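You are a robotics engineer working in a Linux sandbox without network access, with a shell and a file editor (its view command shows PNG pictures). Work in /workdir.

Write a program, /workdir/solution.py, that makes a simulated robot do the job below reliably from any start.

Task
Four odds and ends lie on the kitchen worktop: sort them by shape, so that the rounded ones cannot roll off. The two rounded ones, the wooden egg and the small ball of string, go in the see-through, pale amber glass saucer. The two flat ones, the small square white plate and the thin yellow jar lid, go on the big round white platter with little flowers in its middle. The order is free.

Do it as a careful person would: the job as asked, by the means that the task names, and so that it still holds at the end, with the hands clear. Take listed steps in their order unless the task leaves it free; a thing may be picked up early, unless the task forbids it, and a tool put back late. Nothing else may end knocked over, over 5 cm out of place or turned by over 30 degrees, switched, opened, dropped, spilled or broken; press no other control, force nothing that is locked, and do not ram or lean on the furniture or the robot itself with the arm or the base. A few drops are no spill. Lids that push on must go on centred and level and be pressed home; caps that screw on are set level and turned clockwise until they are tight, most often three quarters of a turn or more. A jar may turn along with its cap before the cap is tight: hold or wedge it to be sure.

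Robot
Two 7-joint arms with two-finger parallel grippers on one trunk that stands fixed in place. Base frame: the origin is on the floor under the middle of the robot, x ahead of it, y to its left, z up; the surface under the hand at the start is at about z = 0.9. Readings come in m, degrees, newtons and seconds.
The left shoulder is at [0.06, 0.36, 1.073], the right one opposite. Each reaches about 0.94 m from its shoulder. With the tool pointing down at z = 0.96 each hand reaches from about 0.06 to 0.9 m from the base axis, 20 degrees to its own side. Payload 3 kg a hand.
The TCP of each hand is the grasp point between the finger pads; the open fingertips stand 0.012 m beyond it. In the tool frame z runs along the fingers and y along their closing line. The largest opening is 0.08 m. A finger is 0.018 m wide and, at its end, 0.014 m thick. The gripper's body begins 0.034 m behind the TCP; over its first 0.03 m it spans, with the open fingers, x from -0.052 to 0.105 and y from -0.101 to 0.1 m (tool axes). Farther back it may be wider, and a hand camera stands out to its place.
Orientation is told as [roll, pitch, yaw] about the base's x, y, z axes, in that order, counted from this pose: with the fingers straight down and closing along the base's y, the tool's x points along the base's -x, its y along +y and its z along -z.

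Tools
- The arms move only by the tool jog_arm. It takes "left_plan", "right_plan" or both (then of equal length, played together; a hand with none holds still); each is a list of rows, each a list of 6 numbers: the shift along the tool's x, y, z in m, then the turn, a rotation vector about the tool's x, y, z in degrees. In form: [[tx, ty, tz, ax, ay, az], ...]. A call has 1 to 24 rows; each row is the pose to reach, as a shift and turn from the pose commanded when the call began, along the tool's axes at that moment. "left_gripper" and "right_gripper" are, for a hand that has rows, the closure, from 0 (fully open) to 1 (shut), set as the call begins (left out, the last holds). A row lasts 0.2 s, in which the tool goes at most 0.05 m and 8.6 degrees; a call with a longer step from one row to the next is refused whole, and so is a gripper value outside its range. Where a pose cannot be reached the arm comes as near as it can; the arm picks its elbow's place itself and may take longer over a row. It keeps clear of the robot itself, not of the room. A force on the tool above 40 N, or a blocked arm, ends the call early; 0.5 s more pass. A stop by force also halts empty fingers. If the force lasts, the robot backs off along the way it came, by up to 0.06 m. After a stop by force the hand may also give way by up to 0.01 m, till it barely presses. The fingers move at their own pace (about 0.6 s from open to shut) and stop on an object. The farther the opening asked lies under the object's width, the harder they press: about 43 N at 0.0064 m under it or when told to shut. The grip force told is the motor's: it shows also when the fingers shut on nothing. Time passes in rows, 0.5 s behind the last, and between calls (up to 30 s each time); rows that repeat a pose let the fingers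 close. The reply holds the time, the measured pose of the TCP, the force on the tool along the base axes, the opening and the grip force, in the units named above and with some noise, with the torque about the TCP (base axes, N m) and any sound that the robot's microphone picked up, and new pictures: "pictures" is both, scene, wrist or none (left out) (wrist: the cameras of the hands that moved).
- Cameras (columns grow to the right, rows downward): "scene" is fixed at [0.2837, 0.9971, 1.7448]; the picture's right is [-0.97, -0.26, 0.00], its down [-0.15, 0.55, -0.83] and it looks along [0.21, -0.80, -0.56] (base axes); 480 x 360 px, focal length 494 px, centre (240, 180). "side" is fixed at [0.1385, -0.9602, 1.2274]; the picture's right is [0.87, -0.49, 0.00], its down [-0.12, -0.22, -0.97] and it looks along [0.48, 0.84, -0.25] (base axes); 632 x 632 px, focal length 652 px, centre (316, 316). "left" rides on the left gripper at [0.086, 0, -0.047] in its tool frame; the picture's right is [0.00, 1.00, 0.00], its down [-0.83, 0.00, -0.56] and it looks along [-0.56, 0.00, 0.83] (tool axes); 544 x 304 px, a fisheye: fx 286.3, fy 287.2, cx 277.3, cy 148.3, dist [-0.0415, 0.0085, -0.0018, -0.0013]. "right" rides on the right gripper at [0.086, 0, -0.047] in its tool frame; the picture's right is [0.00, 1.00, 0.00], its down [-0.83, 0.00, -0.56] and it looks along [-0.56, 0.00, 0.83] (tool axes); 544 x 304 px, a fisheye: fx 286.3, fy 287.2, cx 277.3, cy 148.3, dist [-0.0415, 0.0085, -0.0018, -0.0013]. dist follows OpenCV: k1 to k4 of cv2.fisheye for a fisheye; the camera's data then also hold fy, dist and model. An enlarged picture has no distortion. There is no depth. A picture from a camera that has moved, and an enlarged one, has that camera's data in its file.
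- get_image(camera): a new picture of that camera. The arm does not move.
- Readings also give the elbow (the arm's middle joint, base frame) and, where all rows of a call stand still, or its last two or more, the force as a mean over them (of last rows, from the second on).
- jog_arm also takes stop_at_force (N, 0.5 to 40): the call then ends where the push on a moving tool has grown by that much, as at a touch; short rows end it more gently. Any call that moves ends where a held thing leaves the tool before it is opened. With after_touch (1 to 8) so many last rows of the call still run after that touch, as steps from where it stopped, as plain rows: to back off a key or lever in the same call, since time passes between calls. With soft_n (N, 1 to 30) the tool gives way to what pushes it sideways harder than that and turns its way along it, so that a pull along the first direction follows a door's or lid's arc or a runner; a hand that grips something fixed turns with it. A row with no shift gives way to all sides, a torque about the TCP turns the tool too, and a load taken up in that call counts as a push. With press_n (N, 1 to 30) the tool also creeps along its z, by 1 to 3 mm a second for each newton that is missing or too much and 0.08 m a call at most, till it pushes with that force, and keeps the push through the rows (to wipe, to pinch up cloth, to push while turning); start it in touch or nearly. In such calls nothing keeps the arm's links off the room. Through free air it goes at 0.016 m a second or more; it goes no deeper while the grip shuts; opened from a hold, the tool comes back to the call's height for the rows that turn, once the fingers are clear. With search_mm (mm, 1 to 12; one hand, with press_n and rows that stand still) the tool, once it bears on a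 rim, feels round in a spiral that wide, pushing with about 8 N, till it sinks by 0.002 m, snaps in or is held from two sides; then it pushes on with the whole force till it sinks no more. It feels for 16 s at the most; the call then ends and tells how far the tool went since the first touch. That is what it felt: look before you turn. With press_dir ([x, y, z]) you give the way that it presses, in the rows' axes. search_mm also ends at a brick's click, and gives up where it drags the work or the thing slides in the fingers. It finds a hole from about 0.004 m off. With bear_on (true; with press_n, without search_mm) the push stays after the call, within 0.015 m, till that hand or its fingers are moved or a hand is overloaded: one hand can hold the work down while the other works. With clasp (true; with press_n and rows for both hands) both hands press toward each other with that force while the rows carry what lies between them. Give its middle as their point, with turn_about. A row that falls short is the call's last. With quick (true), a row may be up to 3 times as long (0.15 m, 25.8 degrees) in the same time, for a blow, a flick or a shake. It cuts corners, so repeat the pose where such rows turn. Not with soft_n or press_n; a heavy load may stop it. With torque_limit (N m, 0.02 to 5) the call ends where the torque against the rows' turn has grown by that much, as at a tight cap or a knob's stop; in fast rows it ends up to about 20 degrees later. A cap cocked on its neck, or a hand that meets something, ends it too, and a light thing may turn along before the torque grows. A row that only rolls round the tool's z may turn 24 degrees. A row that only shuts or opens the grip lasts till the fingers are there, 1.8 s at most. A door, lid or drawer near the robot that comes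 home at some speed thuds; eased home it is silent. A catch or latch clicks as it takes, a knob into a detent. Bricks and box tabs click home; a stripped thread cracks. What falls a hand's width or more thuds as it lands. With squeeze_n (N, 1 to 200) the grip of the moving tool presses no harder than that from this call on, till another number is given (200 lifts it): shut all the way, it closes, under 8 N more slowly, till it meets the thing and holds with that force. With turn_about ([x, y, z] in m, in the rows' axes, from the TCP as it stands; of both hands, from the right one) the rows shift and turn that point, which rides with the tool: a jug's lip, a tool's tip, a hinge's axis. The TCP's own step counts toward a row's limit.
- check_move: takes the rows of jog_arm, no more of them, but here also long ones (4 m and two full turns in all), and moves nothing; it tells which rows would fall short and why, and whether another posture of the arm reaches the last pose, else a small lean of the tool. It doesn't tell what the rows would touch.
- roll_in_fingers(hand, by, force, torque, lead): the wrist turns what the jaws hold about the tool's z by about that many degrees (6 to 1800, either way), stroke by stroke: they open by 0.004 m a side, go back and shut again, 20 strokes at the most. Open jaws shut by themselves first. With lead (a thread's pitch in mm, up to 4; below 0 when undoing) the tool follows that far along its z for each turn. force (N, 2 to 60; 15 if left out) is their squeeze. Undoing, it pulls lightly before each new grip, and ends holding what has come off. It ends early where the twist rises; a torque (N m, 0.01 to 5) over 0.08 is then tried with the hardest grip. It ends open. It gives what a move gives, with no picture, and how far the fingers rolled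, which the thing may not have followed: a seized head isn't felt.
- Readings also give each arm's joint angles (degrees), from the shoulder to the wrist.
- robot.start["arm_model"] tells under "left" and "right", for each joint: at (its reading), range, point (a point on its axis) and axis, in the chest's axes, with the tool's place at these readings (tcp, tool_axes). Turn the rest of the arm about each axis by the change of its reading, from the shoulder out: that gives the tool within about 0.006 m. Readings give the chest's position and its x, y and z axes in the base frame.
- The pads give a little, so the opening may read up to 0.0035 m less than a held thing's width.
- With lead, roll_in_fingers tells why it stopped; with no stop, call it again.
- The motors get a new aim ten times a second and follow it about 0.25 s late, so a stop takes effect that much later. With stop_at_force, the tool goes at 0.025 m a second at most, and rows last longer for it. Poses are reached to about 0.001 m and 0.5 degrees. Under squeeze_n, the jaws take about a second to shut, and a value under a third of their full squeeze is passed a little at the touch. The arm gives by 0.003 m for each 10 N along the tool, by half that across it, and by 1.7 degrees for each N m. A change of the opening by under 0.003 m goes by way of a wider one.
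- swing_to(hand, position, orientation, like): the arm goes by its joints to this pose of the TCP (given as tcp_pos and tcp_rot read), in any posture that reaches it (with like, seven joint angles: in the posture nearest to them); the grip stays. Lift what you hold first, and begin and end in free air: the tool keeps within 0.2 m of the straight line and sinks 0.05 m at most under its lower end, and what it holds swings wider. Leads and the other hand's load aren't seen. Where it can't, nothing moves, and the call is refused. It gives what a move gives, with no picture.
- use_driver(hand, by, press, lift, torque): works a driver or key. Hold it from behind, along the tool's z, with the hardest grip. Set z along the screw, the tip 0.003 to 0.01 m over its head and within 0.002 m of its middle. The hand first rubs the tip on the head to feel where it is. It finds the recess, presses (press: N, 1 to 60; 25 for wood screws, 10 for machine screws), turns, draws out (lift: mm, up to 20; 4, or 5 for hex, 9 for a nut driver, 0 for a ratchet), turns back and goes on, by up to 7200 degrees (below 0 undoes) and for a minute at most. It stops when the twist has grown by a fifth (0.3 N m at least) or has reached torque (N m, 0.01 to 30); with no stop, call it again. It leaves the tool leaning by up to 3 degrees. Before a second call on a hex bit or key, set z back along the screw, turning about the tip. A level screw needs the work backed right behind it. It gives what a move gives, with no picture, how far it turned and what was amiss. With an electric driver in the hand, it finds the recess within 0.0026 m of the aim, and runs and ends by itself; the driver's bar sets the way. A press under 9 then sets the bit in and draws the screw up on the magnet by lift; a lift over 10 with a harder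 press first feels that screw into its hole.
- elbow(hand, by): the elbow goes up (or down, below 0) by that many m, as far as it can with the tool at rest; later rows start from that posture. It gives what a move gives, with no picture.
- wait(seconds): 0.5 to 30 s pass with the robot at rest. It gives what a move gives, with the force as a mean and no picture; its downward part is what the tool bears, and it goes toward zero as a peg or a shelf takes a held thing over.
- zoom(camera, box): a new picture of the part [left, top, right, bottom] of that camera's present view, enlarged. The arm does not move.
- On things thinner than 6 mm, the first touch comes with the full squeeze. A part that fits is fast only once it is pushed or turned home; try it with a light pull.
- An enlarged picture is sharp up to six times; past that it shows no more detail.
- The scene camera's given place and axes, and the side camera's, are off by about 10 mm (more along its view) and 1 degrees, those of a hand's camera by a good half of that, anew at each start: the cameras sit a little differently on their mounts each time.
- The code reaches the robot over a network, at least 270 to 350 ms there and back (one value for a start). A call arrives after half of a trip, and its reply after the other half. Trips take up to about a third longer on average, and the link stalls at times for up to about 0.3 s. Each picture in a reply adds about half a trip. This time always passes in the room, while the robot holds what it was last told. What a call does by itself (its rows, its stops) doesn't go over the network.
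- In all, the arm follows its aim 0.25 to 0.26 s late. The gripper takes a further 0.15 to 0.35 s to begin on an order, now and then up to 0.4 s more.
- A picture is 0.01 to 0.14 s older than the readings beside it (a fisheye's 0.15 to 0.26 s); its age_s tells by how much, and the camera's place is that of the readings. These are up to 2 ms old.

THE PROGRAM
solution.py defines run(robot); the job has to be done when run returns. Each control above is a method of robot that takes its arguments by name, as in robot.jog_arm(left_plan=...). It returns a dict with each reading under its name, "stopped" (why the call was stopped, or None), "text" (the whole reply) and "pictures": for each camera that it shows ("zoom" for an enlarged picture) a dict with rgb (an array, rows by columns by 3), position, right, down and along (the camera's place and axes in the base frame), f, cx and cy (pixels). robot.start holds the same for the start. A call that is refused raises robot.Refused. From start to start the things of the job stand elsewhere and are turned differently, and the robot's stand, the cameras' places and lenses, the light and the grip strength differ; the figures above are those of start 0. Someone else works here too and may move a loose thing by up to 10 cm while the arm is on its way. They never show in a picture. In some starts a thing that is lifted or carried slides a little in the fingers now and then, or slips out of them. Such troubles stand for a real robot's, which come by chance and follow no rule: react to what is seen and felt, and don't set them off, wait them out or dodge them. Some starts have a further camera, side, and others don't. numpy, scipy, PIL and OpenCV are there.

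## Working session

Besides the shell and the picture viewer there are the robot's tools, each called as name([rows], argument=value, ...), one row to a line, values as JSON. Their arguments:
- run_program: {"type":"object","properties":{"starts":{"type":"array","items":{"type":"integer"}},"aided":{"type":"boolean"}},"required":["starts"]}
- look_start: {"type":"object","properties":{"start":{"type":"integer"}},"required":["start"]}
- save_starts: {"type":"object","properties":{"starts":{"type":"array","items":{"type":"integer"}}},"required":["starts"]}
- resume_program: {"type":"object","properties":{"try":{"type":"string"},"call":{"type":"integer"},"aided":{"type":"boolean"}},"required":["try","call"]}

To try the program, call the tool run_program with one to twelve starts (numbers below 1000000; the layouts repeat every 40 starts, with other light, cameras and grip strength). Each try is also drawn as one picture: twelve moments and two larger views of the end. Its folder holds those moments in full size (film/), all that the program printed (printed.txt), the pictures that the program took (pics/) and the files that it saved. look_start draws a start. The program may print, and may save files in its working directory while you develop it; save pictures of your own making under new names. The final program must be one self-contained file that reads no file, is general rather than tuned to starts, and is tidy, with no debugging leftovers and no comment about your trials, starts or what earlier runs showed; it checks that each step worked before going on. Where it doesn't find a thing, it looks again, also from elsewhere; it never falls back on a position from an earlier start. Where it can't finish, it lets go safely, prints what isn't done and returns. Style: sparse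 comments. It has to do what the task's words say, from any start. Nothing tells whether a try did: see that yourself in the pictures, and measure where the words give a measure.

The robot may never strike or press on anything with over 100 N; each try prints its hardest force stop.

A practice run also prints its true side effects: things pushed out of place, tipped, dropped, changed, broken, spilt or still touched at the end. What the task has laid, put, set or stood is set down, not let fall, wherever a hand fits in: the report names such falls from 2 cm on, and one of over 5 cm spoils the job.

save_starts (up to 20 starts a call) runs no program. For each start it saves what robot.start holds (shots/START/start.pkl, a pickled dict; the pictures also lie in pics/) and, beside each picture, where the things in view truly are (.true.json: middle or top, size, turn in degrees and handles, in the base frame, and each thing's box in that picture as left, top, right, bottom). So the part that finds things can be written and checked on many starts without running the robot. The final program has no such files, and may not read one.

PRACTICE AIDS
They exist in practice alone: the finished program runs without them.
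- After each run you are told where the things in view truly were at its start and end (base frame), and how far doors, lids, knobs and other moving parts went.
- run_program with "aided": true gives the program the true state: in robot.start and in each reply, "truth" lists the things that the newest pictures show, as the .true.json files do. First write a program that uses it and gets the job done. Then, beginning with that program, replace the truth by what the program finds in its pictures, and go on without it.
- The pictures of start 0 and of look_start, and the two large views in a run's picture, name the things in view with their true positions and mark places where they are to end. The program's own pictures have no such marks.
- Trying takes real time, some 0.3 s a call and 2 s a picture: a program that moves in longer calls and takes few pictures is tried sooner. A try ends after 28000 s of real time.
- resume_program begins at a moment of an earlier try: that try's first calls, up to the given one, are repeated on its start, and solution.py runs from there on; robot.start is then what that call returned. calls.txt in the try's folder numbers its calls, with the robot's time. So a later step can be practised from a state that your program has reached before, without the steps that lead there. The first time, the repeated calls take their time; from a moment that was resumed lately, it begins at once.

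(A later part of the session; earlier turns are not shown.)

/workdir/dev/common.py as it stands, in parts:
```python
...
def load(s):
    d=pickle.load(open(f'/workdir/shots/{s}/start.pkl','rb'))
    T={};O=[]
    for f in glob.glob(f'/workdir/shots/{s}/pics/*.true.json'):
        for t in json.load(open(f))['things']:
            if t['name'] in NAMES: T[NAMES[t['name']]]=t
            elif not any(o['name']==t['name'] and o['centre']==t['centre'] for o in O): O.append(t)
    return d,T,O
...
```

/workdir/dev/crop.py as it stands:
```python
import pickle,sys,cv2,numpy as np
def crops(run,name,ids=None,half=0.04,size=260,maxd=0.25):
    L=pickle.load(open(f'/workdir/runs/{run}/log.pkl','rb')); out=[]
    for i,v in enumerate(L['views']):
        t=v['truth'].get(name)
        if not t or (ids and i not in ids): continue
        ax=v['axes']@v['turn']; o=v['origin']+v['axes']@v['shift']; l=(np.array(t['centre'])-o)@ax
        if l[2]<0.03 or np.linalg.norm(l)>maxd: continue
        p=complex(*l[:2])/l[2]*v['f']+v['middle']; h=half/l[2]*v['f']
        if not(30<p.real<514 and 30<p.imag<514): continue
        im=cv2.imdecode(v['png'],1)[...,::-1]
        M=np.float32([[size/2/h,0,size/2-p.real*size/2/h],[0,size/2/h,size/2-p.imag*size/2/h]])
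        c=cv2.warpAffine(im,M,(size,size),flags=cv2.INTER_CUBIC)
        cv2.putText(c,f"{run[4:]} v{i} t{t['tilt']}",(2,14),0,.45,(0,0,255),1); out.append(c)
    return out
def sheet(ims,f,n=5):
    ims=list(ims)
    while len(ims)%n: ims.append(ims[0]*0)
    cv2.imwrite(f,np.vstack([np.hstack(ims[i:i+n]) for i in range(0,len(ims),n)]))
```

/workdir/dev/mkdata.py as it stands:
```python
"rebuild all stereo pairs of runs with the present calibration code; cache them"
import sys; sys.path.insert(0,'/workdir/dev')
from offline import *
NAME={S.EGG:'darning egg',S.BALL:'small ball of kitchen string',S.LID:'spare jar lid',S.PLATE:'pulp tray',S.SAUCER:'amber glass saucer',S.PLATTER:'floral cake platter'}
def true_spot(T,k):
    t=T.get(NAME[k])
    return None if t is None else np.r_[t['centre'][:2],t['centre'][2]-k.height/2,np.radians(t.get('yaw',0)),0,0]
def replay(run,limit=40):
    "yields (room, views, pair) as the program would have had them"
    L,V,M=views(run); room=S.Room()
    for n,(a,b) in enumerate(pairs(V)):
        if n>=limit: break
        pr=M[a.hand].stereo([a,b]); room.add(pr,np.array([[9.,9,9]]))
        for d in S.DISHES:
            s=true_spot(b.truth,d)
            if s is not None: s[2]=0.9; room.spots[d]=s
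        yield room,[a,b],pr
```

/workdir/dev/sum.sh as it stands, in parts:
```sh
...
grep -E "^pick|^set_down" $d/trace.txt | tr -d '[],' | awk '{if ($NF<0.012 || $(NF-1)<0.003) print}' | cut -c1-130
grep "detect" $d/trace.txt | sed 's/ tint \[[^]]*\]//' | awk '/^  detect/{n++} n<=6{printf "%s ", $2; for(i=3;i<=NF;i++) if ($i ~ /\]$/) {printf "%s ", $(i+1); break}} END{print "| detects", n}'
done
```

run_program(starts=[3,7,14,21,25,36], aided=true)

```text
start 3: the program ran to its end; ended at 150 s after 80 calls; force stops 0; side effects: none; picture: runs/021_start3/film.png
truly, at the start (base frame, m): darning egg middle [0.761, -0.202, 0.92], turned 42.0 degrees; amber glass saucer middle [0.6, -0.06, 0.911], turned -2.0 degrees; small ball of kitchen string middle [0.834, -0.192, 0.921], turned 73.0 degrees; pulp tray middle [0.6, -0.21, 0.905], turned -180.0 degrees; floral cake platter middle [0.703, -0.428, 0.911], turned -180.0 degrees; spare jar lid middle [0.645, 0.207, 0.905], turned 35.0 degrees; murex shell middle [0.858, 0.016, 0.963], turned -118.0 degrees; upturned steel saucepan middle [0.52, -0.663, 0.962], turned 156.0 degrees; honey dipper middle [0.869, -0.555, 1.087], turned -140.0 degrees; dishwasher programme dial middle [0.539, -0.429, 0.782], turned to 0.0 degrees (shut 0.0, open 210.0); wicker table mat middle [0.87, 0.035, 0.904], turned -180.0 degrees; washing machine temperature dial middle [0.539, 0.139, 0.774], turned to -0.0 degrees (shut 0.0, open 210.0)
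truly, at the end (base frame, m): darning egg middle [0.761, -0.202, 0.92], turned 42.0 degrees; amber glass saucer middle [0.6, -0.06, 0.911], turned -2.0 degrees; small ball of kitchen string middle [0.625, -0.076, 0.925], turned 53.0 degrees; pulp tray middle [0.6, -0.21, 0.905], turned -180.0 degrees; floral cake platter middle [0.703, -0.428, 0.911], turned -180.0 degrees; spare jar lid middle [0.645, 0.207, 0.905], turned 35.0 degrees; cheese cube middle [0.66, 0.44, 0.919], turned 162.0 degrees; upturned steel saucepan middle [0.52, -0.663, 0.962], turned 156.0 degrees; cheese saucer middle [0.64, 0.57, 0.907], turned -90.0 degrees; cheese grater crank middle [0.737, 0.555, 1.042], turned to -0.1 degrees (shut 0.0, open 360.0); dishwasher programme dial middle [0.539, -0.429, 0.782], turned to 0.0 degrees (shut 0.0, open 210.0); cheese cube middle [0.71, 0.44, 0.919], turned -171.0 degrees; left tilt-out flap middle [0.266, -0.563, 0.787], turned to -0.0 degrees (shut 0.0, open 40.0); small cheese board middle [0.71, 0.44, 0.904], turned -90.0 degrees; washing machine start button middle [0.544, 0.294, 0.772], slid to -0.0 (shut 0.0, open 0.004)
truly, parts that move: dishwasher programme dial turns from 0 (shut) to 210 (open) degrees: 0 at the start, 0 to 0 on the way, 0 at the end; washing machine temperature dial turns from 0 (shut) to 210 (open) degrees: -0 at the start, -0 to -0 on the way, -0 at the end; left tilt-out flap turns from 0 (shut) to 40 (open) degrees: -0 at the start, -0 to -0 on the way, -0 at the end; washing machine programme dial turns from 0 (shut) to 210 (open) degrees: -0 at the start, -0 to -0 on the way, -0 at the end; washing machine spin dial turns from 0 (shut) to 90 (open) degrees: -0 at the start, -0 to -0 on the way, -0 at the end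; cheese grater crank turns from 0 (shut) to 360 (open) degrees: -0.1 at the start, -0.1 to -0.1 on the way, -0.1 at the end; washing machine start button slides from 0 (shut) to 4 (open) mm: -0 at the start, -0 to -0 on the way, -0 at the end; dishwasher load dial turns from 0 (shut) to 90 (open) degrees: 0 at the start, 0 to 0 on the way, 0 at the end
Setback: dropped for practice.
Done: the ball of string lies in its place, the glass saucer.

start 7: the program ran to its end; ended at 904 s after 457 calls; force stops 0; side effects: none; picture: runs/021_start7/film.png
truly, at the start (base frame, m): darning egg middle [0.722, -0.209, 0.92], turned -18.0 degrees; amber glass saucer middle [0.609, -0.024, 0.911], turned -53.0 degrees; small ball of kitchen string middle [0.801, -0.189, 0.921], turned 53.0 degrees; pulp tray middle [0.6, -0.21, 0.905], turned -180.0 degrees; floral cake platter middle [0.703, -0.428, 0.911], turned -180.0 degrees; spare jar lid middle [0.64, 0.236, 0.905], turned -148.0 degrees; washing machine temperature dial middle [0.539, 0.139, 0.774], turned to -0.0 degrees (shut 0.0, open 210.0); murex shell middle [0.858, 0.016, 0.963], turned -118.0 degrees; washing machine spin dial middle [0.539, 0.214, 0.774], turned to -0.0 degrees (shut 0.0, open 90.0); washing machine programme dial middle [0.539, 0.044, 0.772], turned to -0.0 degrees (shut 0.0, open 210.0); cheese cube middle [0.66, 0.44, 0.919], turned 162.0 degrees; washing machine start button middle [0.544, 0.294, 0.772], slid to -0.0 (shut 0.0, open 0.004); wicker table mat middle [0.87, 0.035, 0.904], turned -180.0 degrees; cheese cube middle [0.71, 0.44, 0.919], turned -171.0 degrees; small cheese board middle [0.71, 0.44, 0.904], turned -90.0 degrees; cheese cube middle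 [0.76, 0.44, 0.919], turned 171.0 degrees
truly, at the end (base frame, m): darning egg middle [0.722, -0.209, 0.92], turned -18.0 degrees; amber glass saucer middle [0.609, -0.024, 0.911], turned -53.0 degrees; small ball of kitchen string middle [0.671, -0.189, 0.92], turned 17.0 degrees; pulp tray middle [0.6, -0.21, 0.905], turned -180.0 degrees; floral cake platter middle [0.703, -0.428, 0.911], turned -180.0 degrees; spare jar lid middle [0.64, 0.236, 0.905], turned -148.0 degrees; cheese cube middle [0.66, 0.44, 0.919], turned 162.0 degrees; upturned steel saucepan middle [0.52, -0.663, 0.962], turned 156.0 degrees; cheese saucer middle [0.64, 0.57, 0.907], turned -90.0 degrees; dishwasher programme dial middle [0.539, -0.429, 0.782], turned to 0.0 degrees (shut 0.0, open 210.0); left tilt-out flap middle [0.266, -0.563, 0.787], turned to -0.0 degrees (shut 0.0, open 40.0); cheese grater crank middle [0.737, 0.555, 1.042], turned to -0.1 degrees (shut 0.0, open 360.0); cheese cube middle [0.71, 0.44, 0.919], turned -171.0 degrees; small cheese board middle [0.71, 0.44, 0.904], turned -90.0 degrees
truly, parts that move: washing machine temperature dial turns from 0 (shut) to 210 (open) degrees: -0 at the start, -0 to -0 on the way, -0 at the end; washing machine spin dial turns from 0 (shut) to 90 (open) degrees: -0 at the start, -0 to -0 on the way, -0 at the end; washing machine programme dial turns from 0 (shut) to 210 (open) degrees: -0 at the start, -0 to -0 on the way, -0 at the end; washing machine start button slides from 0 (shut) to 4 (open) mm: -0 at the start, -0 to -0 on the way, -0 at the end; cheese grater crank turns from 0 (shut) to 360 (open) degrees: -0.1 at the start, -0.1 to -0.1 on the way, -0.1 at the end; dishwasher programme dial turns from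 0 (shut) to 210 (open) degrees: 0 at the start, 0 to 0 on the way, 0 at the end; left tilt-out flap turns from 0 (shut) to 40 (open) degrees: -0 at the start, -0 to -0 on the way, -0 at the end; dishwasher load dial turns from 0 (shut) to 90 (open) degrees: 0 at the start, 0 to 0 on the way, 0 at the end
Setback: dropped for practice.
Setback: the ball of string is nowhere to be seen.
Setback: the ball of string is nowhere to be seen.
Setback: the ball of string is nowhere to be seen.
Setback: the ball of string is nowhere to be seen.
Setback: the ball of string is nowhere to be seen.
NOT done: the ball of string is not seen in its place, the glass saucer.

start 14: the program ran to its end; ended at 202 s after 99 calls; force stops 0; side effects: none; picture: runs/021_start14/film.png
truly, at the start (base frame, m): darning egg middle [0.696, -0.193, 0.92], turned -170.0 degrees; amber glass saucer middle [0.619, 0.024, 0.911], turned 87.0 degrees; small ball of kitchen string middle [0.827, -0.148, 0.921], turned -133.0 degrees; pulp tray middle [0.584, -0.209, 0.905], turned 3.0 degrees; floral cake platter middle [0.703, -0.428, 0.911], turned 180.0 degrees; spare jar lid middle [0.751, 0.261, 0.905], turned 79.0 degrees; murex shell middle [0.858, 0.015, 0.963], turned -118.0 degrees; cheese cube middle [0.66, 0.44, 0.919], turned 162.0 degrees; cheese cube middle [0.71, 0.44, 0.919], turned -171.0 degrees; cheese cube middle [0.76, 0.44, 0.919], turned 171.0 degrees; small cheese board middle [0.71, 0.44, 0.904], turned -90.0 degrees; cheese grater crank middle [0.737, 0.555, 1.042], turned to -0.1 degrees (shut 0.0, open 360.0); wicker table mat middle [0.87, 0.035, 0.904], turned 180.0 degrees; honey dipper middle [0.868, -0.555, 1.087], turned -140.0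 degrees; upturned steel saucepan middle [0.519, -0.663, 0.962], turned 156.0 degrees; dishwasher programme dial middle [0.539, -0.429, 0.782], turned to 0.0 degrees (shut 0.0, open 210.0)
truly, at the end (base frame, m): darning egg middle [0.696, -0.193, 0.92], turned -170.0 degrees; amber glass saucer middle [0.619, 0.024, 0.911], turned 87.0 degrees; small ball of kitchen string middle [0.643, 0.014, 0.924], turned -110.0 degrees; pulp tray middle [0.584, -0.209, 0.905], turned 3.0 degrees; floral cake platter middle [0.703, -0.428, 0.911], turned 180.0 degrees; spare jar lid middle [0.751, 0.261, 0.905], turned 79.0 degrees; cheese cube middle [0.66, 0.44, 0.919], turned 162.0 degrees; upturned steel saucepan middle [0.519, -0.663, 0.962], turned 156.0 degrees; cheese saucer middle [0.64, 0.57, 0.907], turned -90.0 degrees; cheese grater crank middle [0.737, 0.555, 1.042], turned to -0.1 degrees (shut 0.0, open 360.0); dishwasher programme dial middle [0.539, -0.429, 0.782], turned to 0.0 degrees (shut 0.0, open 210.0); left tilt-out flap middle [0.265, -0.563, 0.787], turned to -0.0 degrees (shut 0.0, open 40.0); cheese cube middle [0.71, 0.44, 0.919], turned -171.0 degrees; small cheese board middle [0.71, 0.44, 0.904], turned -90.0 degrees
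truly, parts that move: cheese grater crank turns from 0 (shut) to 360 (open) degrees: -0.1 at the start, -0.1 to -0.1 on the way, -0.1 at the end; dishwasher programme dial turns from 0 (shut) to 210 (open) degrees: 0 at the start, 0 to 0 on the way, 0 at the end; left tilt-out flap turns from 0 (shut) to 40 (open) degrees: -0 at the start, -0 to -0 on the way, -0 at the end; washing machine programme dial turns from 0 (shut) to 210 (open) degrees: -0 at the start, -0 to -0 on the way, -0 at the end; washing machine temperature dial turns from 0 (shut) to 210 (open) degrees: -0 at the start, -0 to -0 on the way, -0 at the end; washing machine spin dial turns from 0 (shut) to 90 (open) degrees: -0 at the start, -0 to -0 on the way, -0 at the end; washing machine start button slides from 0 (shut) to 4 (open) mm: -0 at the start, -0 to -0 on the way, -0 at the end; dishwasher load dial turns from 0 (shut) to 90 (open) degrees: 0 at the start, 0 to 0 on the way, 0 at the end
Setback: dropped for practice.
Done: the ball of string lies in its place, the glass saucer.

start 21: the program ran to its end; ended at 135 s after 74 calls; force stops 0; side effects: none; picture: runs/021_start21/film.png
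truly, at the start (base frame, m): darning egg middle [0.701, -0.231, 0.92], turned 49.0 degrees; amber glass saucer middle [0.659, -0.033, 0.911], turned 93.0 degrees; small ball of kitchen string middle [0.782, -0.182, 0.921], turned 29.0 degrees; pulp tray middle [0.6, -0.21, 0.905], turned -180.0 degrees; floral cake platter middle [0.703, -0.428, 0.911], turned -180.0 degrees; spare jar lid middle [0.606, 0.25, 0.905], turned -101.0 degrees; murex shell middle [0.858, 0.016, 0.963], turned -118.0 degrees; cheese cube middle [0.66, 0.44, 0.919], turned 162.0 degrees; cheese cube middle [0.71, 0.44, 0.919], turned -171.0 degrees; small cheese board middle [0.71, 0.44, 0.904], turned -90.0 degrees; wicker table mat middle [0.87, 0.035, 0.904], turned -180.0 degrees; cheese cube middle [0.76, 0.44, 0.919], turned 171.0 degrees; washing machine spin dial middle [0.539, 0.214, 0.774], turned to -0.0 degrees (shut 0.0, open 90.0); washing machine temperature dial middle [0.539, 0.139, 0.774], turned to -0.0 degrees (shut 0.0, open 210.0); dishwasher programme dial middle [0.539, -0.429, 0.782], turned to 0.0 degrees (shut 0.0, open 210.0); cheese grater crank middle [0.737, 0.555, 1.042], turned to -0.1 degrees (shut 0.0, open 360.0)
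truly, at the end (base frame, m): darning egg middle [0.701, -0.231, 0.92], turned 49.0 degrees; amber glass saucer middle [0.659, -0.033, 0.911], turned 93.0 degrees; small ball of kitchen string middle [0.667, -0.043, 0.925], turned 39.0 degrees; pulp tray middle [0.6, -0.21, 0.905], turned -180.0 degrees; floral cake platter middle [0.703, -0.428, 0.911], turned -180.0 degrees; spare jar lid middle [0.606, 0.25, 0.905], turned -101.0 degrees; cheese cube middle [0.66, 0.44, 0.919], turned 162.0 degrees; upturned steel saucepan middle [0.52, -0.663, 0.962], turned 156.0 degrees; cheese saucer middle [0.64, 0.57, 0.907], turned -90.0 degrees; cheese grater crank middle [0.737, 0.555, 1.042], turned to -0.1 degrees (shut 0.0, open 360.0); dishwasher programme dial middle [0.539, -0.429, 0.782], turned to 0.0 degrees (shut 0.0, open 210.0); left tilt-out flap middle [0.266, -0.563, 0.787], turned to -0.0 degrees (shut 0.0, open 40.0); cheese cube middle [0.71, 0.44, 0.919], turned -171.0 degrees; small cheese board middle [0.71, 0.44, 0.904], turned -90.0 degrees
truly, parts that move: washing machine spin dial turns from 0 (shut) to 90 (open) degrees: -0 at the start, -0 to -0 on the way, -0 at the end; washing machine temperature dial turns from 0 (shut) to 210 (open) degrees: -0 at the start, -0 to -0 on the way, -0 at the end; dishwasher programme dial turns from 0 (shut) to 210 (open) degrees: 0 at the start, 0 to 0 on the way, 0 at the end; cheese grater crank turns from 0 (shut) to 360 (open) degrees: -0.1 at the start, -0.1 to -0.1 on the way, -0.1 at the end; washing machine start button slides from 0 (shut) to 4 (open) mm: -0 at the start, -0 to -0 on the way, -0 at the end; left tilt-out flap turns from 0 (shut) to 40 (open) degrees: -0 at the start, -0 to -0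 on the way, -0 at the end; washing machine programme dial turns from 0 (shut) to 210 (open) degrees: -0 at the start, -0 to -0 on the way, -0 at the end; dishwasher load dial turns from 0 (shut) to 90 (open) degrees: 0 at the start, 0 to 0 on the way, 0 at the end
Setback: dropped for practice.
Done: the ball of string lies in its place, the glass saucer.

start 25: the program ran to its end; ended at 198 s after 99 calls; force stops 0; side effects: none; picture: runs/021_start25/film.png
truly, at the start (base frame, m): darning egg middle [0.708, -0.192, 0.92], turned -144.0 degrees; amber glass saucer middle [0.633, -0.063, 0.911], turned 180.0 degrees; small ball of kitchen string middle [0.787, -0.156, 0.921], turned -156.0 degrees; pulp tray middle [0.6, -0.21, 0.905], turned -180.0 degrees; floral cake platter middle [0.703, -0.428, 0.911], turned -180.0 degrees; spare jar lid middle [0.568, 0.248, 0.905], turned 178.0 degrees; murex shell middle [0.858, 0.016, 0.963], turned -118.0 degrees; honey dipper middle [0.869, -0.555, 1.087], turned -140.0 degrees; upturned steel saucepan middle [0.52, -0.663, 0.962], turned 156.0 degrees; wicker table mat middle [0.87, 0.035, 0.904], turned -180.0 degrees; dishwasher programme dial middle [0.539, -0.429, 0.782], turned to 0.0 degrees (shut 0.0, open 210.0); pottery dove middle [0.9, -0.62, 1.118], turned -138.0 degrees; kitchen roll middle [0.998, -0.366, 1.082], turned 180.0 degrees
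truly, at the end (base frame, m): darning egg middle [0.708, -0.192, 0.92], turned -144.0 degrees; amber glass saucer middle [0.633, -0.063, 0.911], turned 180.0 degrees; small ball of kitchen string middle [0.657, -0.053, 0.926], turned -92.0 degrees; pulp tray middle [0.6, -0.21, 0.905], turned -180.0 degrees; floral cake platter middle [0.703, -0.428, 0.911], turned -180.0 degrees; spare jar lid middle [0.568, 0.248, 0.905], turned 178.0 degrees; cheese cube middle [0.66, 0.44, 0.919], turned 162.0 degrees; upturned steel saucepan middle [0.52, -0.663, 0.962], turned 156.0 degrees; cheese saucer middle [0.64, 0.57, 0.907], turned -90.0 degrees; cheese grater crank middle [0.737, 0.555, 1.042], turned to -0.1 degrees (shut 0.0, open 360.0); dishwasher programme dial middle [0.539, -0.429, 0.782], turned to 0.0 degrees (shut 0.0, open 210.0); left tilt-out flap middle [0.266, -0.563, 0.787], turned to -0.0 degrees (shut 0.0, open 40.0); cheese cube middle [0.71, 0.44, 0.919], turned -171.0 degrees; small cheese board middle [0.71, 0.44, 0.904], turned -90.0 degrees
truly, parts that move: dishwasher programme dial turns from 0 (shut) to 210 (open) degrees: 0 at the start, 0 to 0 on the way, 0 at the end; left tilt-out flap turns from 0 (shut) to 40 (open) degrees: -0 at the start, -0 to -0 on the way, -0 at the end; washing machine programme dial turns from 0 (shut) to 210 (open) degrees: -0 at the start, -0 to -0 on the way, -0 at the end; washing machine temperature dial turns from 0 (shut) to 210 (open) degrees: -0 at the start, -0 to -0 on the way, -0 at the end; washing machine spin dial turns from 0 (shut) to 90 (open) degrees: -0 at the start, -0 to -0 on the way, -0 at the end; cheese grater crank turns from 0 (shut) to 360 (open) degrees: -0.1 at the start, -0.1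 to -0.1 on the way, -0.1 at the end; washing machine start button slides from 0 (shut) to 4 (open) mm: -0 at the start, -0 to -0 on the way, -0 at the end; dishwasher load dial turns from 0 (shut) to 90 (open) degrees: 0 at the start, 0 to 0 on the way, 0 at the end
Setback: dropped for practice.
Done: the ball of string lies in its place, the glass saucer.

start 36: the program ran to its end; ended at 380 s after 188 calls; force stops 0; side effects: none; picture: runs/021_start36/film.png
truly, at the start (base frame, m): darning egg middle [0.689, -0.22, 0.92], turned 7.0 degrees; amber glass saucer middle [0.616, 0.048, 0.911], turned 23.0 degrees; small ball of kitchen string middle [0.834, -0.145, 0.921], turned -101.0 degrees; pulp tray middle [0.6, -0.21, 0.905], turned 180.0 degrees; floral cake platter middle [0.703, -0.428, 0.911], turned 180.0 degrees; spare jar lid middle [0.59, 0.33, 0.905], turned 137.0 degrees; upturned steel saucepan middle [0.519, -0.663, 0.962], turned 156.0 degrees; murex shell middle [0.858, 0.015, 0.963], turned -118.0 degrees; dishwasher programme dial middle [0.539, -0.429, 0.782], turned to 0.0 degrees (shut 0.0, open 210.0)
truly, at the end (base frame, m): darning egg middle [0.689, -0.22, 0.92], turned 7.0 degrees; amber glass saucer middle [0.616, 0.048, 0.911], turned 23.0 degrees; small ball of kitchen string middle [0.62, 0.037, 0.925], turned 12.0 degrees; pulp tray middle [0.6, -0.21, 0.905], turned 180.0 degrees; floral cake platter middle [0.703, -0.428, 0.911], turned 180.0 degrees; spare jar lid middle [0.59, 0.33, 0.905], turned 137.0 degrees; cheese cube middle [0.66, 0.44, 0.919], turned 162.0 degrees; upturned steel saucepan middle [0.519, -0.663, 0.962], turned 156.0 degrees; cheese saucer middle [0.64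, 0.57, 0.907], turned -90.0 degrees; cheese grater crank middle [0.737, 0.555, 1.042], turned to -0.1 degrees (shut 0.0, open 360.0); dishwasher programme dial middle [0.539, -0.429, 0.782], turned to 0.0 degrees (shut 0.0, open 210.0); cheese cube middle [0.71, 0.44, 0.919], turned -171.0 degrees; left tilt-out flap middle [0.265, -0.563, 0.787], turned to -0.0 degrees (shut 0.0, open 40.0); small cheese board middle [0.71, 0.44, 0.904], turned -90.0 degrees
truly, parts that move: dishwasher programme dial turns from 0 (shut) to 210 (open) degrees: 0 at the start, 0 to 0 on the way, 0 at the end; left tilt-out flap turns from 0 (shut) to 40 (open) degrees: -0 at the start, -0 to -0 on the way, -0 at the end; washing machine programme dial turns from 0 (shut) to 210 (open) degrees: -0 at the start, -0 to -0 on the way, -0 at the end; washing machine temperature dial turns from 0 (shut) to 210 (open) degrees: -0 at the start, -0 to -0 on the way, -0 at the end; washing machine spin dial turns from 0 (shut) to 90 (open) degrees: -0 at the start, -0 to -0 on the way, -0 at the end; cheese grater crank turns from 0 (shut) to 360 (open) degrees: -0.1 at the start, -0.1 to -0.1 on the way, -0.1 at the end; washing machine start button slides from 0 (shut) to 4 (open) mm: -0 at the start, -0 to -0 on the way, -0 at the end; dishwasher load dial turns from 0 (shut) to 90 (open) degrees: 0 at the start, 0 to 0 on the way, 0 at the end
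Setback: the right arm did not get through: stopped in row 6 (right hand): the held thing left the tool; the commanded pose is now the measured one.
Setback: dropped for practice.
Done: the ball of string lies in its place, the glass saucer.
```

```bash
cd /workdir; for s in 3 7 14 21 25 36; do echo "== $s"; grep -E "DROP|detect string|^pick|^set_down" runs/021_start$s/trace.txt | sed 's/ tint \[[^]]*\]//' | awk '/DROP/{f=1} f' | cut -c1-110 | head -12; done; cd dev; python3 - <<'E'
from crop import *
N='small ball of kitchen string'; ims=[]
for s in (3,7,14,21,25,36):
    L=pickle.load(open(f'../runs/021_start{s}/log.pkl','rb'))
    ids=[i for i,v in enumerate(L['views']) if v['truth'].get(N,{}).get('tilt',0)>30]
    last=None
    for i,v in enumerate(L['views']):
        t=v['truth'].get(N)
        if t and (t['centre'],t['tilt'])!=last: last=(t['centre'],t['tilt']); print(s,i,last,t['yaw'],end=' | ')
    print()
    if ids: ims+=crops(f'021_start{s}',N,ids,maxd=0.26)[:6:2] if s!=7 else crops(f'021_start{s}',N,ids,maxd=0.26)[:12:2]
sheet(ims[:20],'../view/ball.png')
E
```

```text
== 3
DROP 0.06886349999999965
  detect string v[25, 26] 0.55 [0.626, -0.077] | 0.20 [0.634, -0.179] err [1.0, -1.0] 0.9s
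== 7
DROP 0.07745600000000039
  detect string v[23, 24] 0.32 [0.672, -0.185] | 0.30 [0.636, -0.179] err [1.0, 4.0] 0.8s
  detect string v[23, 24] 0.33 [0.73, -0.204] | 0.32 [0.672, -0.185] err [60.0, -15.0] 0.8s
  detect string v[25, 26] 0.55 [0.669, -0.185] | 0.11 [0.627, -0.18] err [-2.0, 4.0] 1.0s
  detect string v[25, 26] 0.56 [0.669, -0.185] | 0.36 [0.9, -0.252] err [-2.0, 4.0] 1.3s
  detect string v[27, 28] 0.27 [0.667, -0.191] | 0.20 [0.655, -0.064] err [-4.0, -2.0] 0.9s
  detect string v[27, 28] 0.28 [0.667, -0.191] | 0.08 [0.782, -0.344] err [-4.0, -2.0] 1.0s
  detect string v[29, 30] 0.31 [0.636, -0.179] | 0.27 [0.671, -0.184] err [-35.0, 10.0] 0.9s
  detect string v[29, 30] 0.36 [0.516, -0.102] | 0.31 [0.637, -0.179] err [-155.0, 87.0] 1.1s
  detect string v[31, 32] 0.21 [0.563, -0.179] | 0.15 [0.567, -0.214] err [-108.0, 10.0] 0.7s
  detect string v[31, 32] 0.27 [0.555, -0.286] | 0.24 [0.762, -0.212] err [-116.0, -96.0] 1.0s
  detect string v[33, 34] 0.43 [0.677, -0.19] | 0.13 [0.911, -0.15] err [6.0, -1.0] 0.8s
== 14
DROP 0.0813970000000009
  detect string v[23, 24] 0.47 [0.708, -0.049] | 0.20 [0.646, 0.025] err [-3.0, -2.0] 0.7s
  detect string v[23, 24] 0.47 [0.708, -0.05] | 0.22 [0.522, -0.046] err [-3.0, -3.0] 0.9s
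  detect string v[25, 26] 0.63 [0.709, -0.049] | 0.16 [0.719, -0.153] err [-2.0, -2.0] 0.6s
pick @81 t164.3 right ball of string [0.709, -0.049, 0.923] [-19.0, -2.0, -6.0] gap 0.059 clear [0.021, 0.023]
  detect string* v[27] 0.72 [0.707, -0.043] | 0.30 [0.687, -0.091] err [-4.0, 4.0] 0.5s
set_down @89 t178.5 [0.642, 0.014, 0.928] [-19.0, -2.0, -6.0] spot [0.642, 0.014, 0.905, 0.0, 0.0, 0.0] clear 
  detect string* v[29, 30] 0.71 [0.641, 0.014] | 0.34 [0.662, 0.017] err [-2.0, 0.0] 0.6s
== 21
DROP 0.05834250000000054
  detect string v[23, 24] 0.55 [0.671, -0.044] | 0.17 [0.712, -0.049] err [4.0, -1.0] 0.8s
== 25
DROP 0.07653549999999967
  detect string v[23, 24] 0.79 [0.75, -0.143] | 0.32 [0.635, -0.179] err [-2.0, -1.0] 1.0s
  detect string v[23, 24] 0.79 [0.75, -0.143] | 0.39 [0.629, -0.18] err [-2.0, -1.0] 0.9s
  detect string v[25, 26] 0.80 [0.75, -0.142] | 0.25 [0.635, -0.178] err [-2.0, 0.0] 0.8s
pick @82 t163.9 right ball of string [0.75, -0.142, 0.923] [25.0, 0.0, 0.0] gap 0.059 clear [0.021, 0.021]
  detect string* v[27] 0.97 [0.75, -0.143] | 0.33 [0.789, -0.122] err [-2.0, -1.0] 0.5s
set_down @89 t176.9 [0.656, -0.054, 0.928] [25.0, 0.0, 0.0] spot [0.656, -0.054, 0.905, 0.0, 0.0, 0.0] clear [
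  detect string* v[29, 30] 0.94 [0.656, -0.055] | 0.17 [0.67, -0.086] err [-1.0, -2.0] 0.5s
== 36
DROP 0.06692449999999894
  detect string v[36, 37] 0.37 [0.618, 0.034] | 0.29 [0.799, -0.015] err [-2.0, -3.0] 0.8s
  detect string v[36, 37] 0.37 [0.618, 0.034] | 0.36 [0.632, -0.177] err [-2.0, -3.0] 0.9s
  detect string v[38, 39] 0.53 [0.619, 0.035] | 0.18 [0.61, 0.054] err [-1.0, -2.0] 0.6s
  detect string v[38, 39] 0.53 [0.619, 0.035] | 0.39 [0.906, 0.009] err [-1.0, -2.0] 1.4s
  detect string v[40, 41] 0.48 [0.619, 0.035] | 0.18 [0.511, 0.057] err [-1.0, -2.0] 0.6s
  detect string v[40, 41] 0.48 [0.619, 0.035] | 0.21 [0.577, 0.318] err [-1.0, -2.0] 0.8s
  detect string v[42, 43] 0.42 [0.618, 0.034] | 0.28 [0.799, -0.015] err [-2.0, -3.0] 0.8s
  detect string v[42, 43] 0.42 [0.618, 0.034] | 0.36 [0.632, -0.177] err [-2.0, -3.0] 0.7s
  detect string v[44, 45] 0.16 [0.858, 0.07] | 0.15 [0.895, 0.007] err [238.0, 33.0] 0.5s
  detect string v[44, 45] 0.17 [0.858, 0.07] | 0.11 [0.923, -0.123] err [238.0, 33.0] 0.4s
  detect string v[46, 47] 0.17 [0.628, -0.248] | 0.14 [0.568, -0.059] err [8.0, -285.0] 0.5s
3 0 ([0.834, -0.192, 0.921], 0) 73.0 | 3 25 ([0.625, -0.076, 0.925], 92) 53.0 | 
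7 0 ([0.801, -0.189, 0.921], 0) 53.0 | 7 23 ([0.671, -0.189, 0.92], 92) 17.0 | 
14 0 ([0.827, -0.148, 0.921], 0) -133.0 | 14 23 ([0.711, -0.047, 0.92], 92) -117.0 | 14 28 ([0.643, 0.013, 0.964], 92) -110.0 | 14 29 ([0.643, 0.014, 0.924], 92) -110.0 | 
21 0 ([0.782, -0.182, 0.921], 0) 29.0 | 21 23 ([0.667, -0.043, 0.925], 92) 39.0 | 
25 0 ([0.787, -0.156, 0.921], 0) -156.0 | 25 23 ([0.752, -0.142, 0.921], 180) -91.0 | 25 28 ([0.657, -0.052, 0.967], 180) -92.0 | 25 29 ([0.657, -0.053, 0.926], 180) -92.0 | 
36 0 ([0.834, -0.145, 0.921], 0) -101.0 | 36 27 ([0.805, -0.158, 0.92], 92) -69.0 | 36 36 ([0.62, 0.037, 0.925], 92) 12.0 | 
```

View /workdir/view/ball.png

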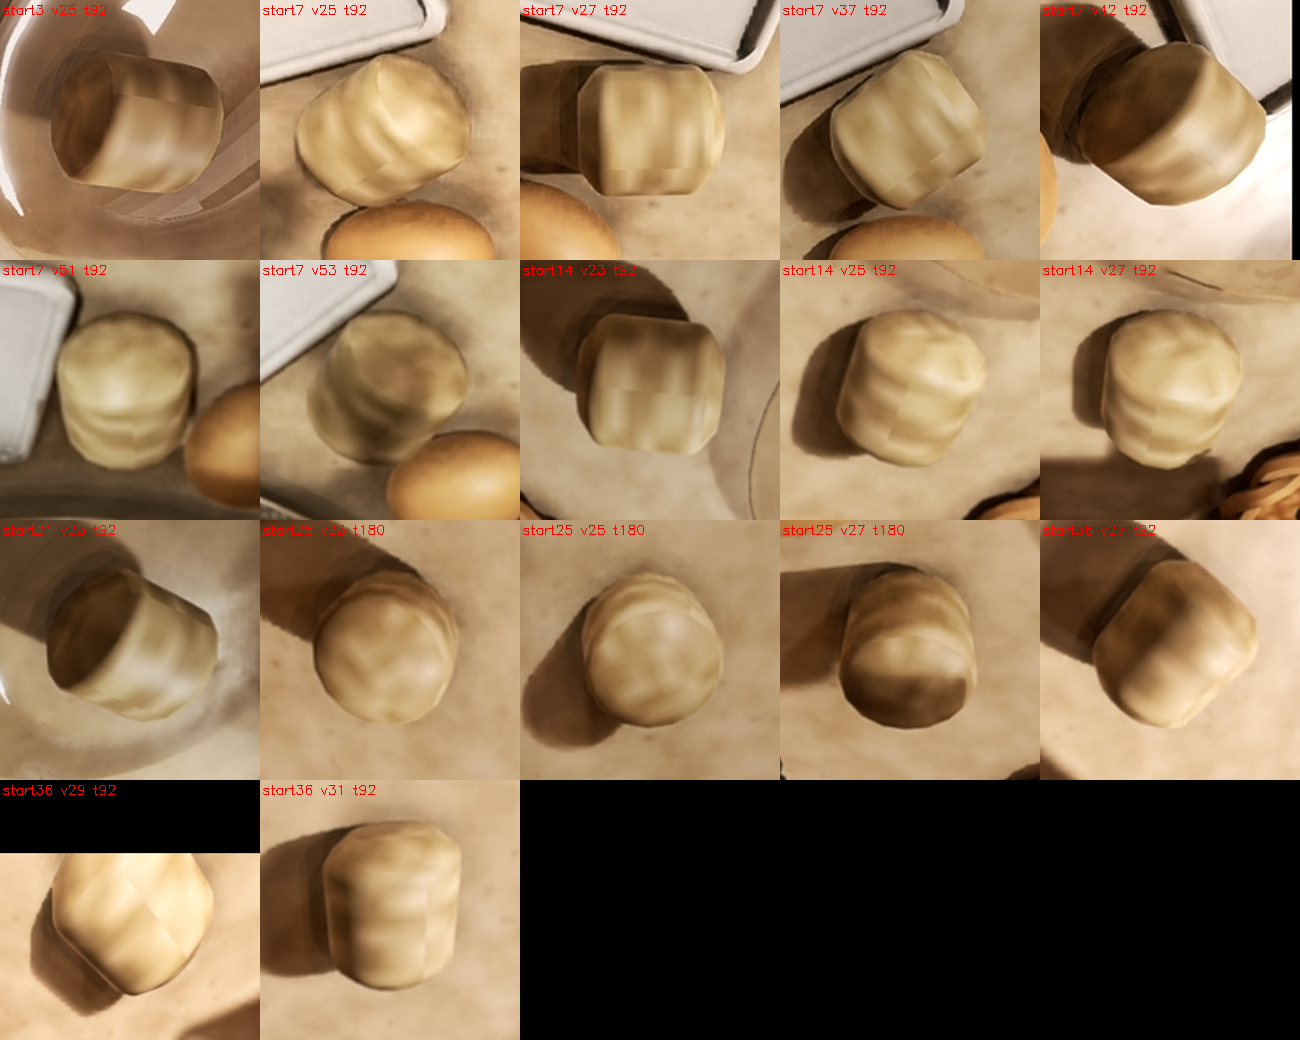

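```bash
cd /workdir; cp -r src src_v6; ls dev dev/cache | head -70; cat dev/t_v3.py | head -50; cat dev/offline.py | head -40
```

```text
dev:
cache
cached.py
common.py
crop.py
debug.py
exp
feat_008_start2.npy
feat_009_start1.npy
feat_009_start10.npy
feat_009_start11.npy
feat_009_start24.npy
feat_009_start32.npy
feat_009_start35.npy
hook_drop.py
mkdata.py
mkrooms.py
mont.py
offline.py
show.py
solution_v6_dev.py
sum.sh
t_cal.py
t_cal2.py
t_cal3.py
t_crop.py
t_det.py
t_feat.py
t_feat2.py
t_feat3.py
t_felt.py
t_hull.py
t_mem.py
t_p2.py
t_p3.py
t_plan.py
t_pocket.py
t_ref.py
t_slip.py
t_st.py
t_tip.py
t_touch.py
t_tri.py
t_unk.py
t_unk2.py
t_v3.py
t_vis.py
x1.py
x2.py
x3.py
x4.py
xlib.py

dev/cache:
010_start11.pkl
010_start37.pkl
011_start40.pkl
011_start48.pkl
011_start53.pkl
011_start56.pkl
011_start62.pkl
011_start64.pkl
011_start72.pkl
012_start112.pkl
012_start41.pkl
012_start42.pkl
012_start45.pkl
012_start46.pkl
012_start49.pkl
012_start50.pkl
"replay logged pairs through Job.guess / recognise"
import sys; sys.path.insert(0,'/workdir/dev')
from mkdata import *
r=lambda a,n=3:np.round(np.asarray(a,float),n).tolist()
for run in sys.argv[1:]:
    start=int(run.split('start')[1])%40
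    d,T,O=load(start); J=S.Job(Fake(d))
    L,V,M=views(run); t0=time.process_time()
    P=list(pairs(V))
    for n,(a,b) in enumerate(P[:26]):
        pr=M[a.hand].stereo([a,b]); J.room.add(pr,np.array([[9.,9,9]]))
        high=a.given_origin[2]>1.17
        if high and (n+1==len(P) or P[n+1][0].given_origin[2]<1.17) and n<12:
            out=[]
            for k in (*S.DISHES,*S.GOALS):
                t=time.process_time()
                f=J.sightings(k,J.room.views(),J.reachable()); ts=true_spot(b.truth,k)
                out.append(f"   {k.name:15s} "+' | '.join(f"{v:.2f}{'*' if v>k.sure else ''} e{S.apart(s,ts)*1000:.0f}" for v,s in f[:4])+f' {time.process_time()-t:.1f}s')
                if f and f[0][0]>k.sure: J.room.note(k,f[0][1])
            print(run,'survey after',n+1,'pairs'); print('\n'.join(out),flush=True)
        elif not high:
            out=[]
            for k in (*S.DISHES,*S.GOALS):
                ts=true_spot(b.truth,k)
                if ts is None: continue
                px,dep=a.project(ts[None,:3])
                if abs(px[0]-a.middle)>a.f*0.75 or dep[0]<0: continue
                if k in S.DISHES: ts[2]=0.9; J.room.spots[k]=ts
                places=S.disc(ts,0.13,0.003)
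                off=S.cKDTree(np.vstack([J.reachable(),ts[:2]])).query(places)[0]>0.01
                f=J.sightings(k,[a,b],places[~off])
                out.append(f"{k.name.split()[-1]} "+','.join(f"{v:.2f}{'*' if v>k.sure else ''}e{S.apart(s,ts)*1000:.0f}" for v,s in f[:2]))
            print('  pair',a.id,b.id,' ; '.join(out),flush=True)
    print(run,'cpu',round(time.process_time()-t0))
import sys,pickle,time,glob,types
sys.path.insert(0,'/workdir/dev')
import numpy as np
from common import load,kitchen
def module():
    m=types.ModuleType('sol'); sys.modules['sol']=m
    exec(compile(''.join(open(f).read() for f in sorted(glob.glob('/workdir/src/*.py'))),'sol','exec'),m.__dict__)
    return m
S=module()
KIND=dict(egg=S.EGG,ball=S.BALL,lid=S.LID,tray=S.PLATE,saucer=S.SAUCER,platter=S.PLATTER)
class Fake:
    class Refused(Exception): pass
    def __init__(s,start): s.start=start
    def check_move(s,**k): return dict(text='every row is in reach')
def job(start,cloud='/workdir/runs/007_start0/log.pkl'):
    d,T,O=load(start)
    a,R,t=kitchen(T)
    J=S.Job(Fake(d))
    c=pickle.load(open(cloud,'rb'))['clutter'].astype(float)
    c[:,:2]=c[:,:2]@R.T+t
    J.room.raised=c
    g=np.mgrid[0.52:1.13:0.004,-0.8:0.8:0.004].reshape(2,-1).T
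    J.room.points=np.c_[g@R.T+t,np.full(len(g),0.9)]
    for k in ('platter','saucer','tray','lid','ball','egg'):
        J.room.note(KIND[k],np.r_[T[k]['centre'][:2],0.9,np.radians(T[k]['yaw']),0,0])
    return J,T
import cv2
def views(run,mounts=None):
    "rebuild the logged views with fresh mounts"
    L=pickle.load(open(f'/workdir/runs/{run}/log.pkl','rb'))
    M=mounts or {h:S.Mount() for h in S.HANDS}
    V=[]
    for i,v in enumerate(L['views']):
        rgb=cv2.imdecode(v['png'],1); a=v['axes']
        w=S.View(dict(rgb=rgb,f=v['f'],cx=v['middle'].real+.5,cy=v['middle'].imag+.5,right=a[:,0],down=a[:,1],along=a[:,2],position=v['origin']),M[v['hand']],[])
        w.open=np.unpackbits(v['open'])[:w.open.size].reshape(w.open.shape)>0
        w.hand,w.truth,w.id,w.call=v['hand'],v['truth'],i,v['call']
        V.append(w)
    return L,V,M
def pairs(V):
```

```bash
cd /workdir; cat dev/mkdata.py dev/cached.py; sed -n 40,70p dev/offline.py; du -sh dev/cache; ls dev/cache | tr '\n' ' '
```

```text
"rebuild all stereo pairs of runs with the present calibration code; cache them"
import sys; sys.path.insert(0,'/workdir/dev')
from offline import *
NAME={S.EGG:'darning egg',S.BALL:'small ball of kitchen string',S.LID:'spare jar lid',S.PLATE:'pulp tray',S.SAUCER:'amber glass saucer',S.PLATTER:'floral cake platter'}
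def true_spot(T,k):
    t=T.get(NAME[k])
    return None if t is None else np.r_[t['centre'][:2],t['centre'][2]-k.height/2,np.radians(t.get('yaw',0)),0,0]
def replay(run,limit=40):
    "yields (room, views, pair) as the program would have had them"
    L,V,M=views(run); room=S.Room()
    for n,(a,b) in enumerate(pairs(V)):
        if n>=limit: break
        pr=M[a.hand].stereo([a,b]); room.add(pr,np.array([[9.,9,9]]))
        for d in S.DISHES:
            s=true_spot(b.truth,d)
            if s is not None: s[2]=0.9; room.spots[d]=s
        yield room,[a,b],pr
import sys; sys.path.insert(0,'/workdir/dev')
from mkdata import *
def cached(run):
    out=[]
    for d in pickle.load(open(f'/workdir/dev/cache/{run}.pkl','rb')):
        v=S.View.__new__(S.View); v.f,v.middle,v.given_axes,v.given_origin=d['f'],d['middle'],d['axes'],d['origin']
        v.mount=S.Mount(); v.open=np.ones(d['shape'],bool); v.id,v.call,v.hand,v.truth=d['id'],d['call'],d['hand'],d['truth']
        p=S.Stereo.__new__(S.Stereo); p.view,p.base,p.depth,p.local=v,d['base'],np.float32(d['depth']),d['local']; v.pair=p
        out.append(p)
    return out
def frame(run):
    d,T,O=load(int(run.split('start')[1])%40); a,R,t=kitchen(T)
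    R3=np.eye(3); R3[:2,:2]=R
    return R3,np.r_[t,0],O
def three(clouds,c,scale=2000,size=520):
    "clouds: list of (points, colour or None)"
    ims=[]
    for (u,v,su,sv) in ((1,0,-1,-1),(1,2,-1,-1),(0,2,1,-1)):
        im=np.full((size,size,3),255,np.uint8)
        for P,col in clouds:
            P=P[(abs(P-c)<size/2/scale).all(1)]
            if not len(P): continue
            P=P[np.argsort(P[:,2])]
            cols=cv2.applyColorMap(np.uint8(np.clip((P[:,2:]-0.9)/0.16*255,0,255)),cv2.COLORMAP_JET)[:,0].tolist() if col is None else [col]*len(P)
            for p,k in zip(P,cols): cv2.circle(im,(int(size/2+su*(p[u]-c[u])*scale),int(size/2+sv*(p[v]-c[v])*scale)),2,k,-1)
        ims.append(im)
    return np.hstack(ims)
TIP=np.array([0.812,-0.0725,0.996])
def cone():
    ax=S.unit(np.array([0.858,0.016,0.975])-TIP); u=S.unit(np.cross(ax,S.UP)); w=np.cross(ax,u)
    return np.array([TIP+ax*s+(0.003+0.42*s)*(np.cos(a)*u+np.sin(a)*w) for s in np.arange(0,0.056,0.004) for a in np.arange(0,6.28,0.4)])
def room_of(run,upto=999):
    room=S.Room()
    for p in cached(run):
        if p.view.id<=upto: room.add(p,np.array([[9.,9,9]])); last=p
    for k in (*S.DISHES,*S.GOALS):
        for p in room.pairs:
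            s=true_spot(p.view.truth,k)
            if s is not None and (k not in room.spots or S.apart(s,room.spots[k])>0.005): room.note(k,s)
    return room
def pairs(V):
    i=0
    while i+1<len(V):
        if V[i].f>200 and V[i+1].f>200: yield V[i],V[i+1]; i+=2
        else: i+=1
def plot(c,spots,name,extra=None):
    img=np.full((750,1700,3),255,np.uint8)
    c=c[np.argsort(c[:,2])]
    cols=cv2.applyColorMap(np.uint8(np.clip((c[:,2:]-0.9)/0.25*255,0,255)),cv2.COLORMAP_JET)[:,0].tolist()
    for p,col in zip(c,cols): cv2.circle(img,(int((0.85-p[1])*1000),int((1.2-p[0])*1000)),2,col,-1)
    for k,s in spots.items():
        f=S.footprint(k,s); cv2.polylines(img,[np.int32(np.c_[(0.85-f[:,1])*1000,(1.2-f[:,0])*1000])],True,(0,0,0),1)
    cv2.imwrite(name,cv2.resize(img,None,fx=.7,fy=.7,interpolation=cv2.INTER_AREA))
128M	dev/cache
010_start11.pkl 010_start37.pkl 011_start40.pkl 011_start48.pkl 011_start53.pkl 011_start56.pkl 011_start62.pkl 011_start64.pkl 011_start72.pkl 012_start112.pkl 012_start41.pkl 012_start42.pkl 012_start45.pkl 012_start46.pkl 012_start49.pkl 012_start50.pkl 012_start75.pkl 013_start112.pkl 013_start50.pkl 013_start72.pkl hull.npz ref.npy refcloud.pkl shell.npy unw.pkl 
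```

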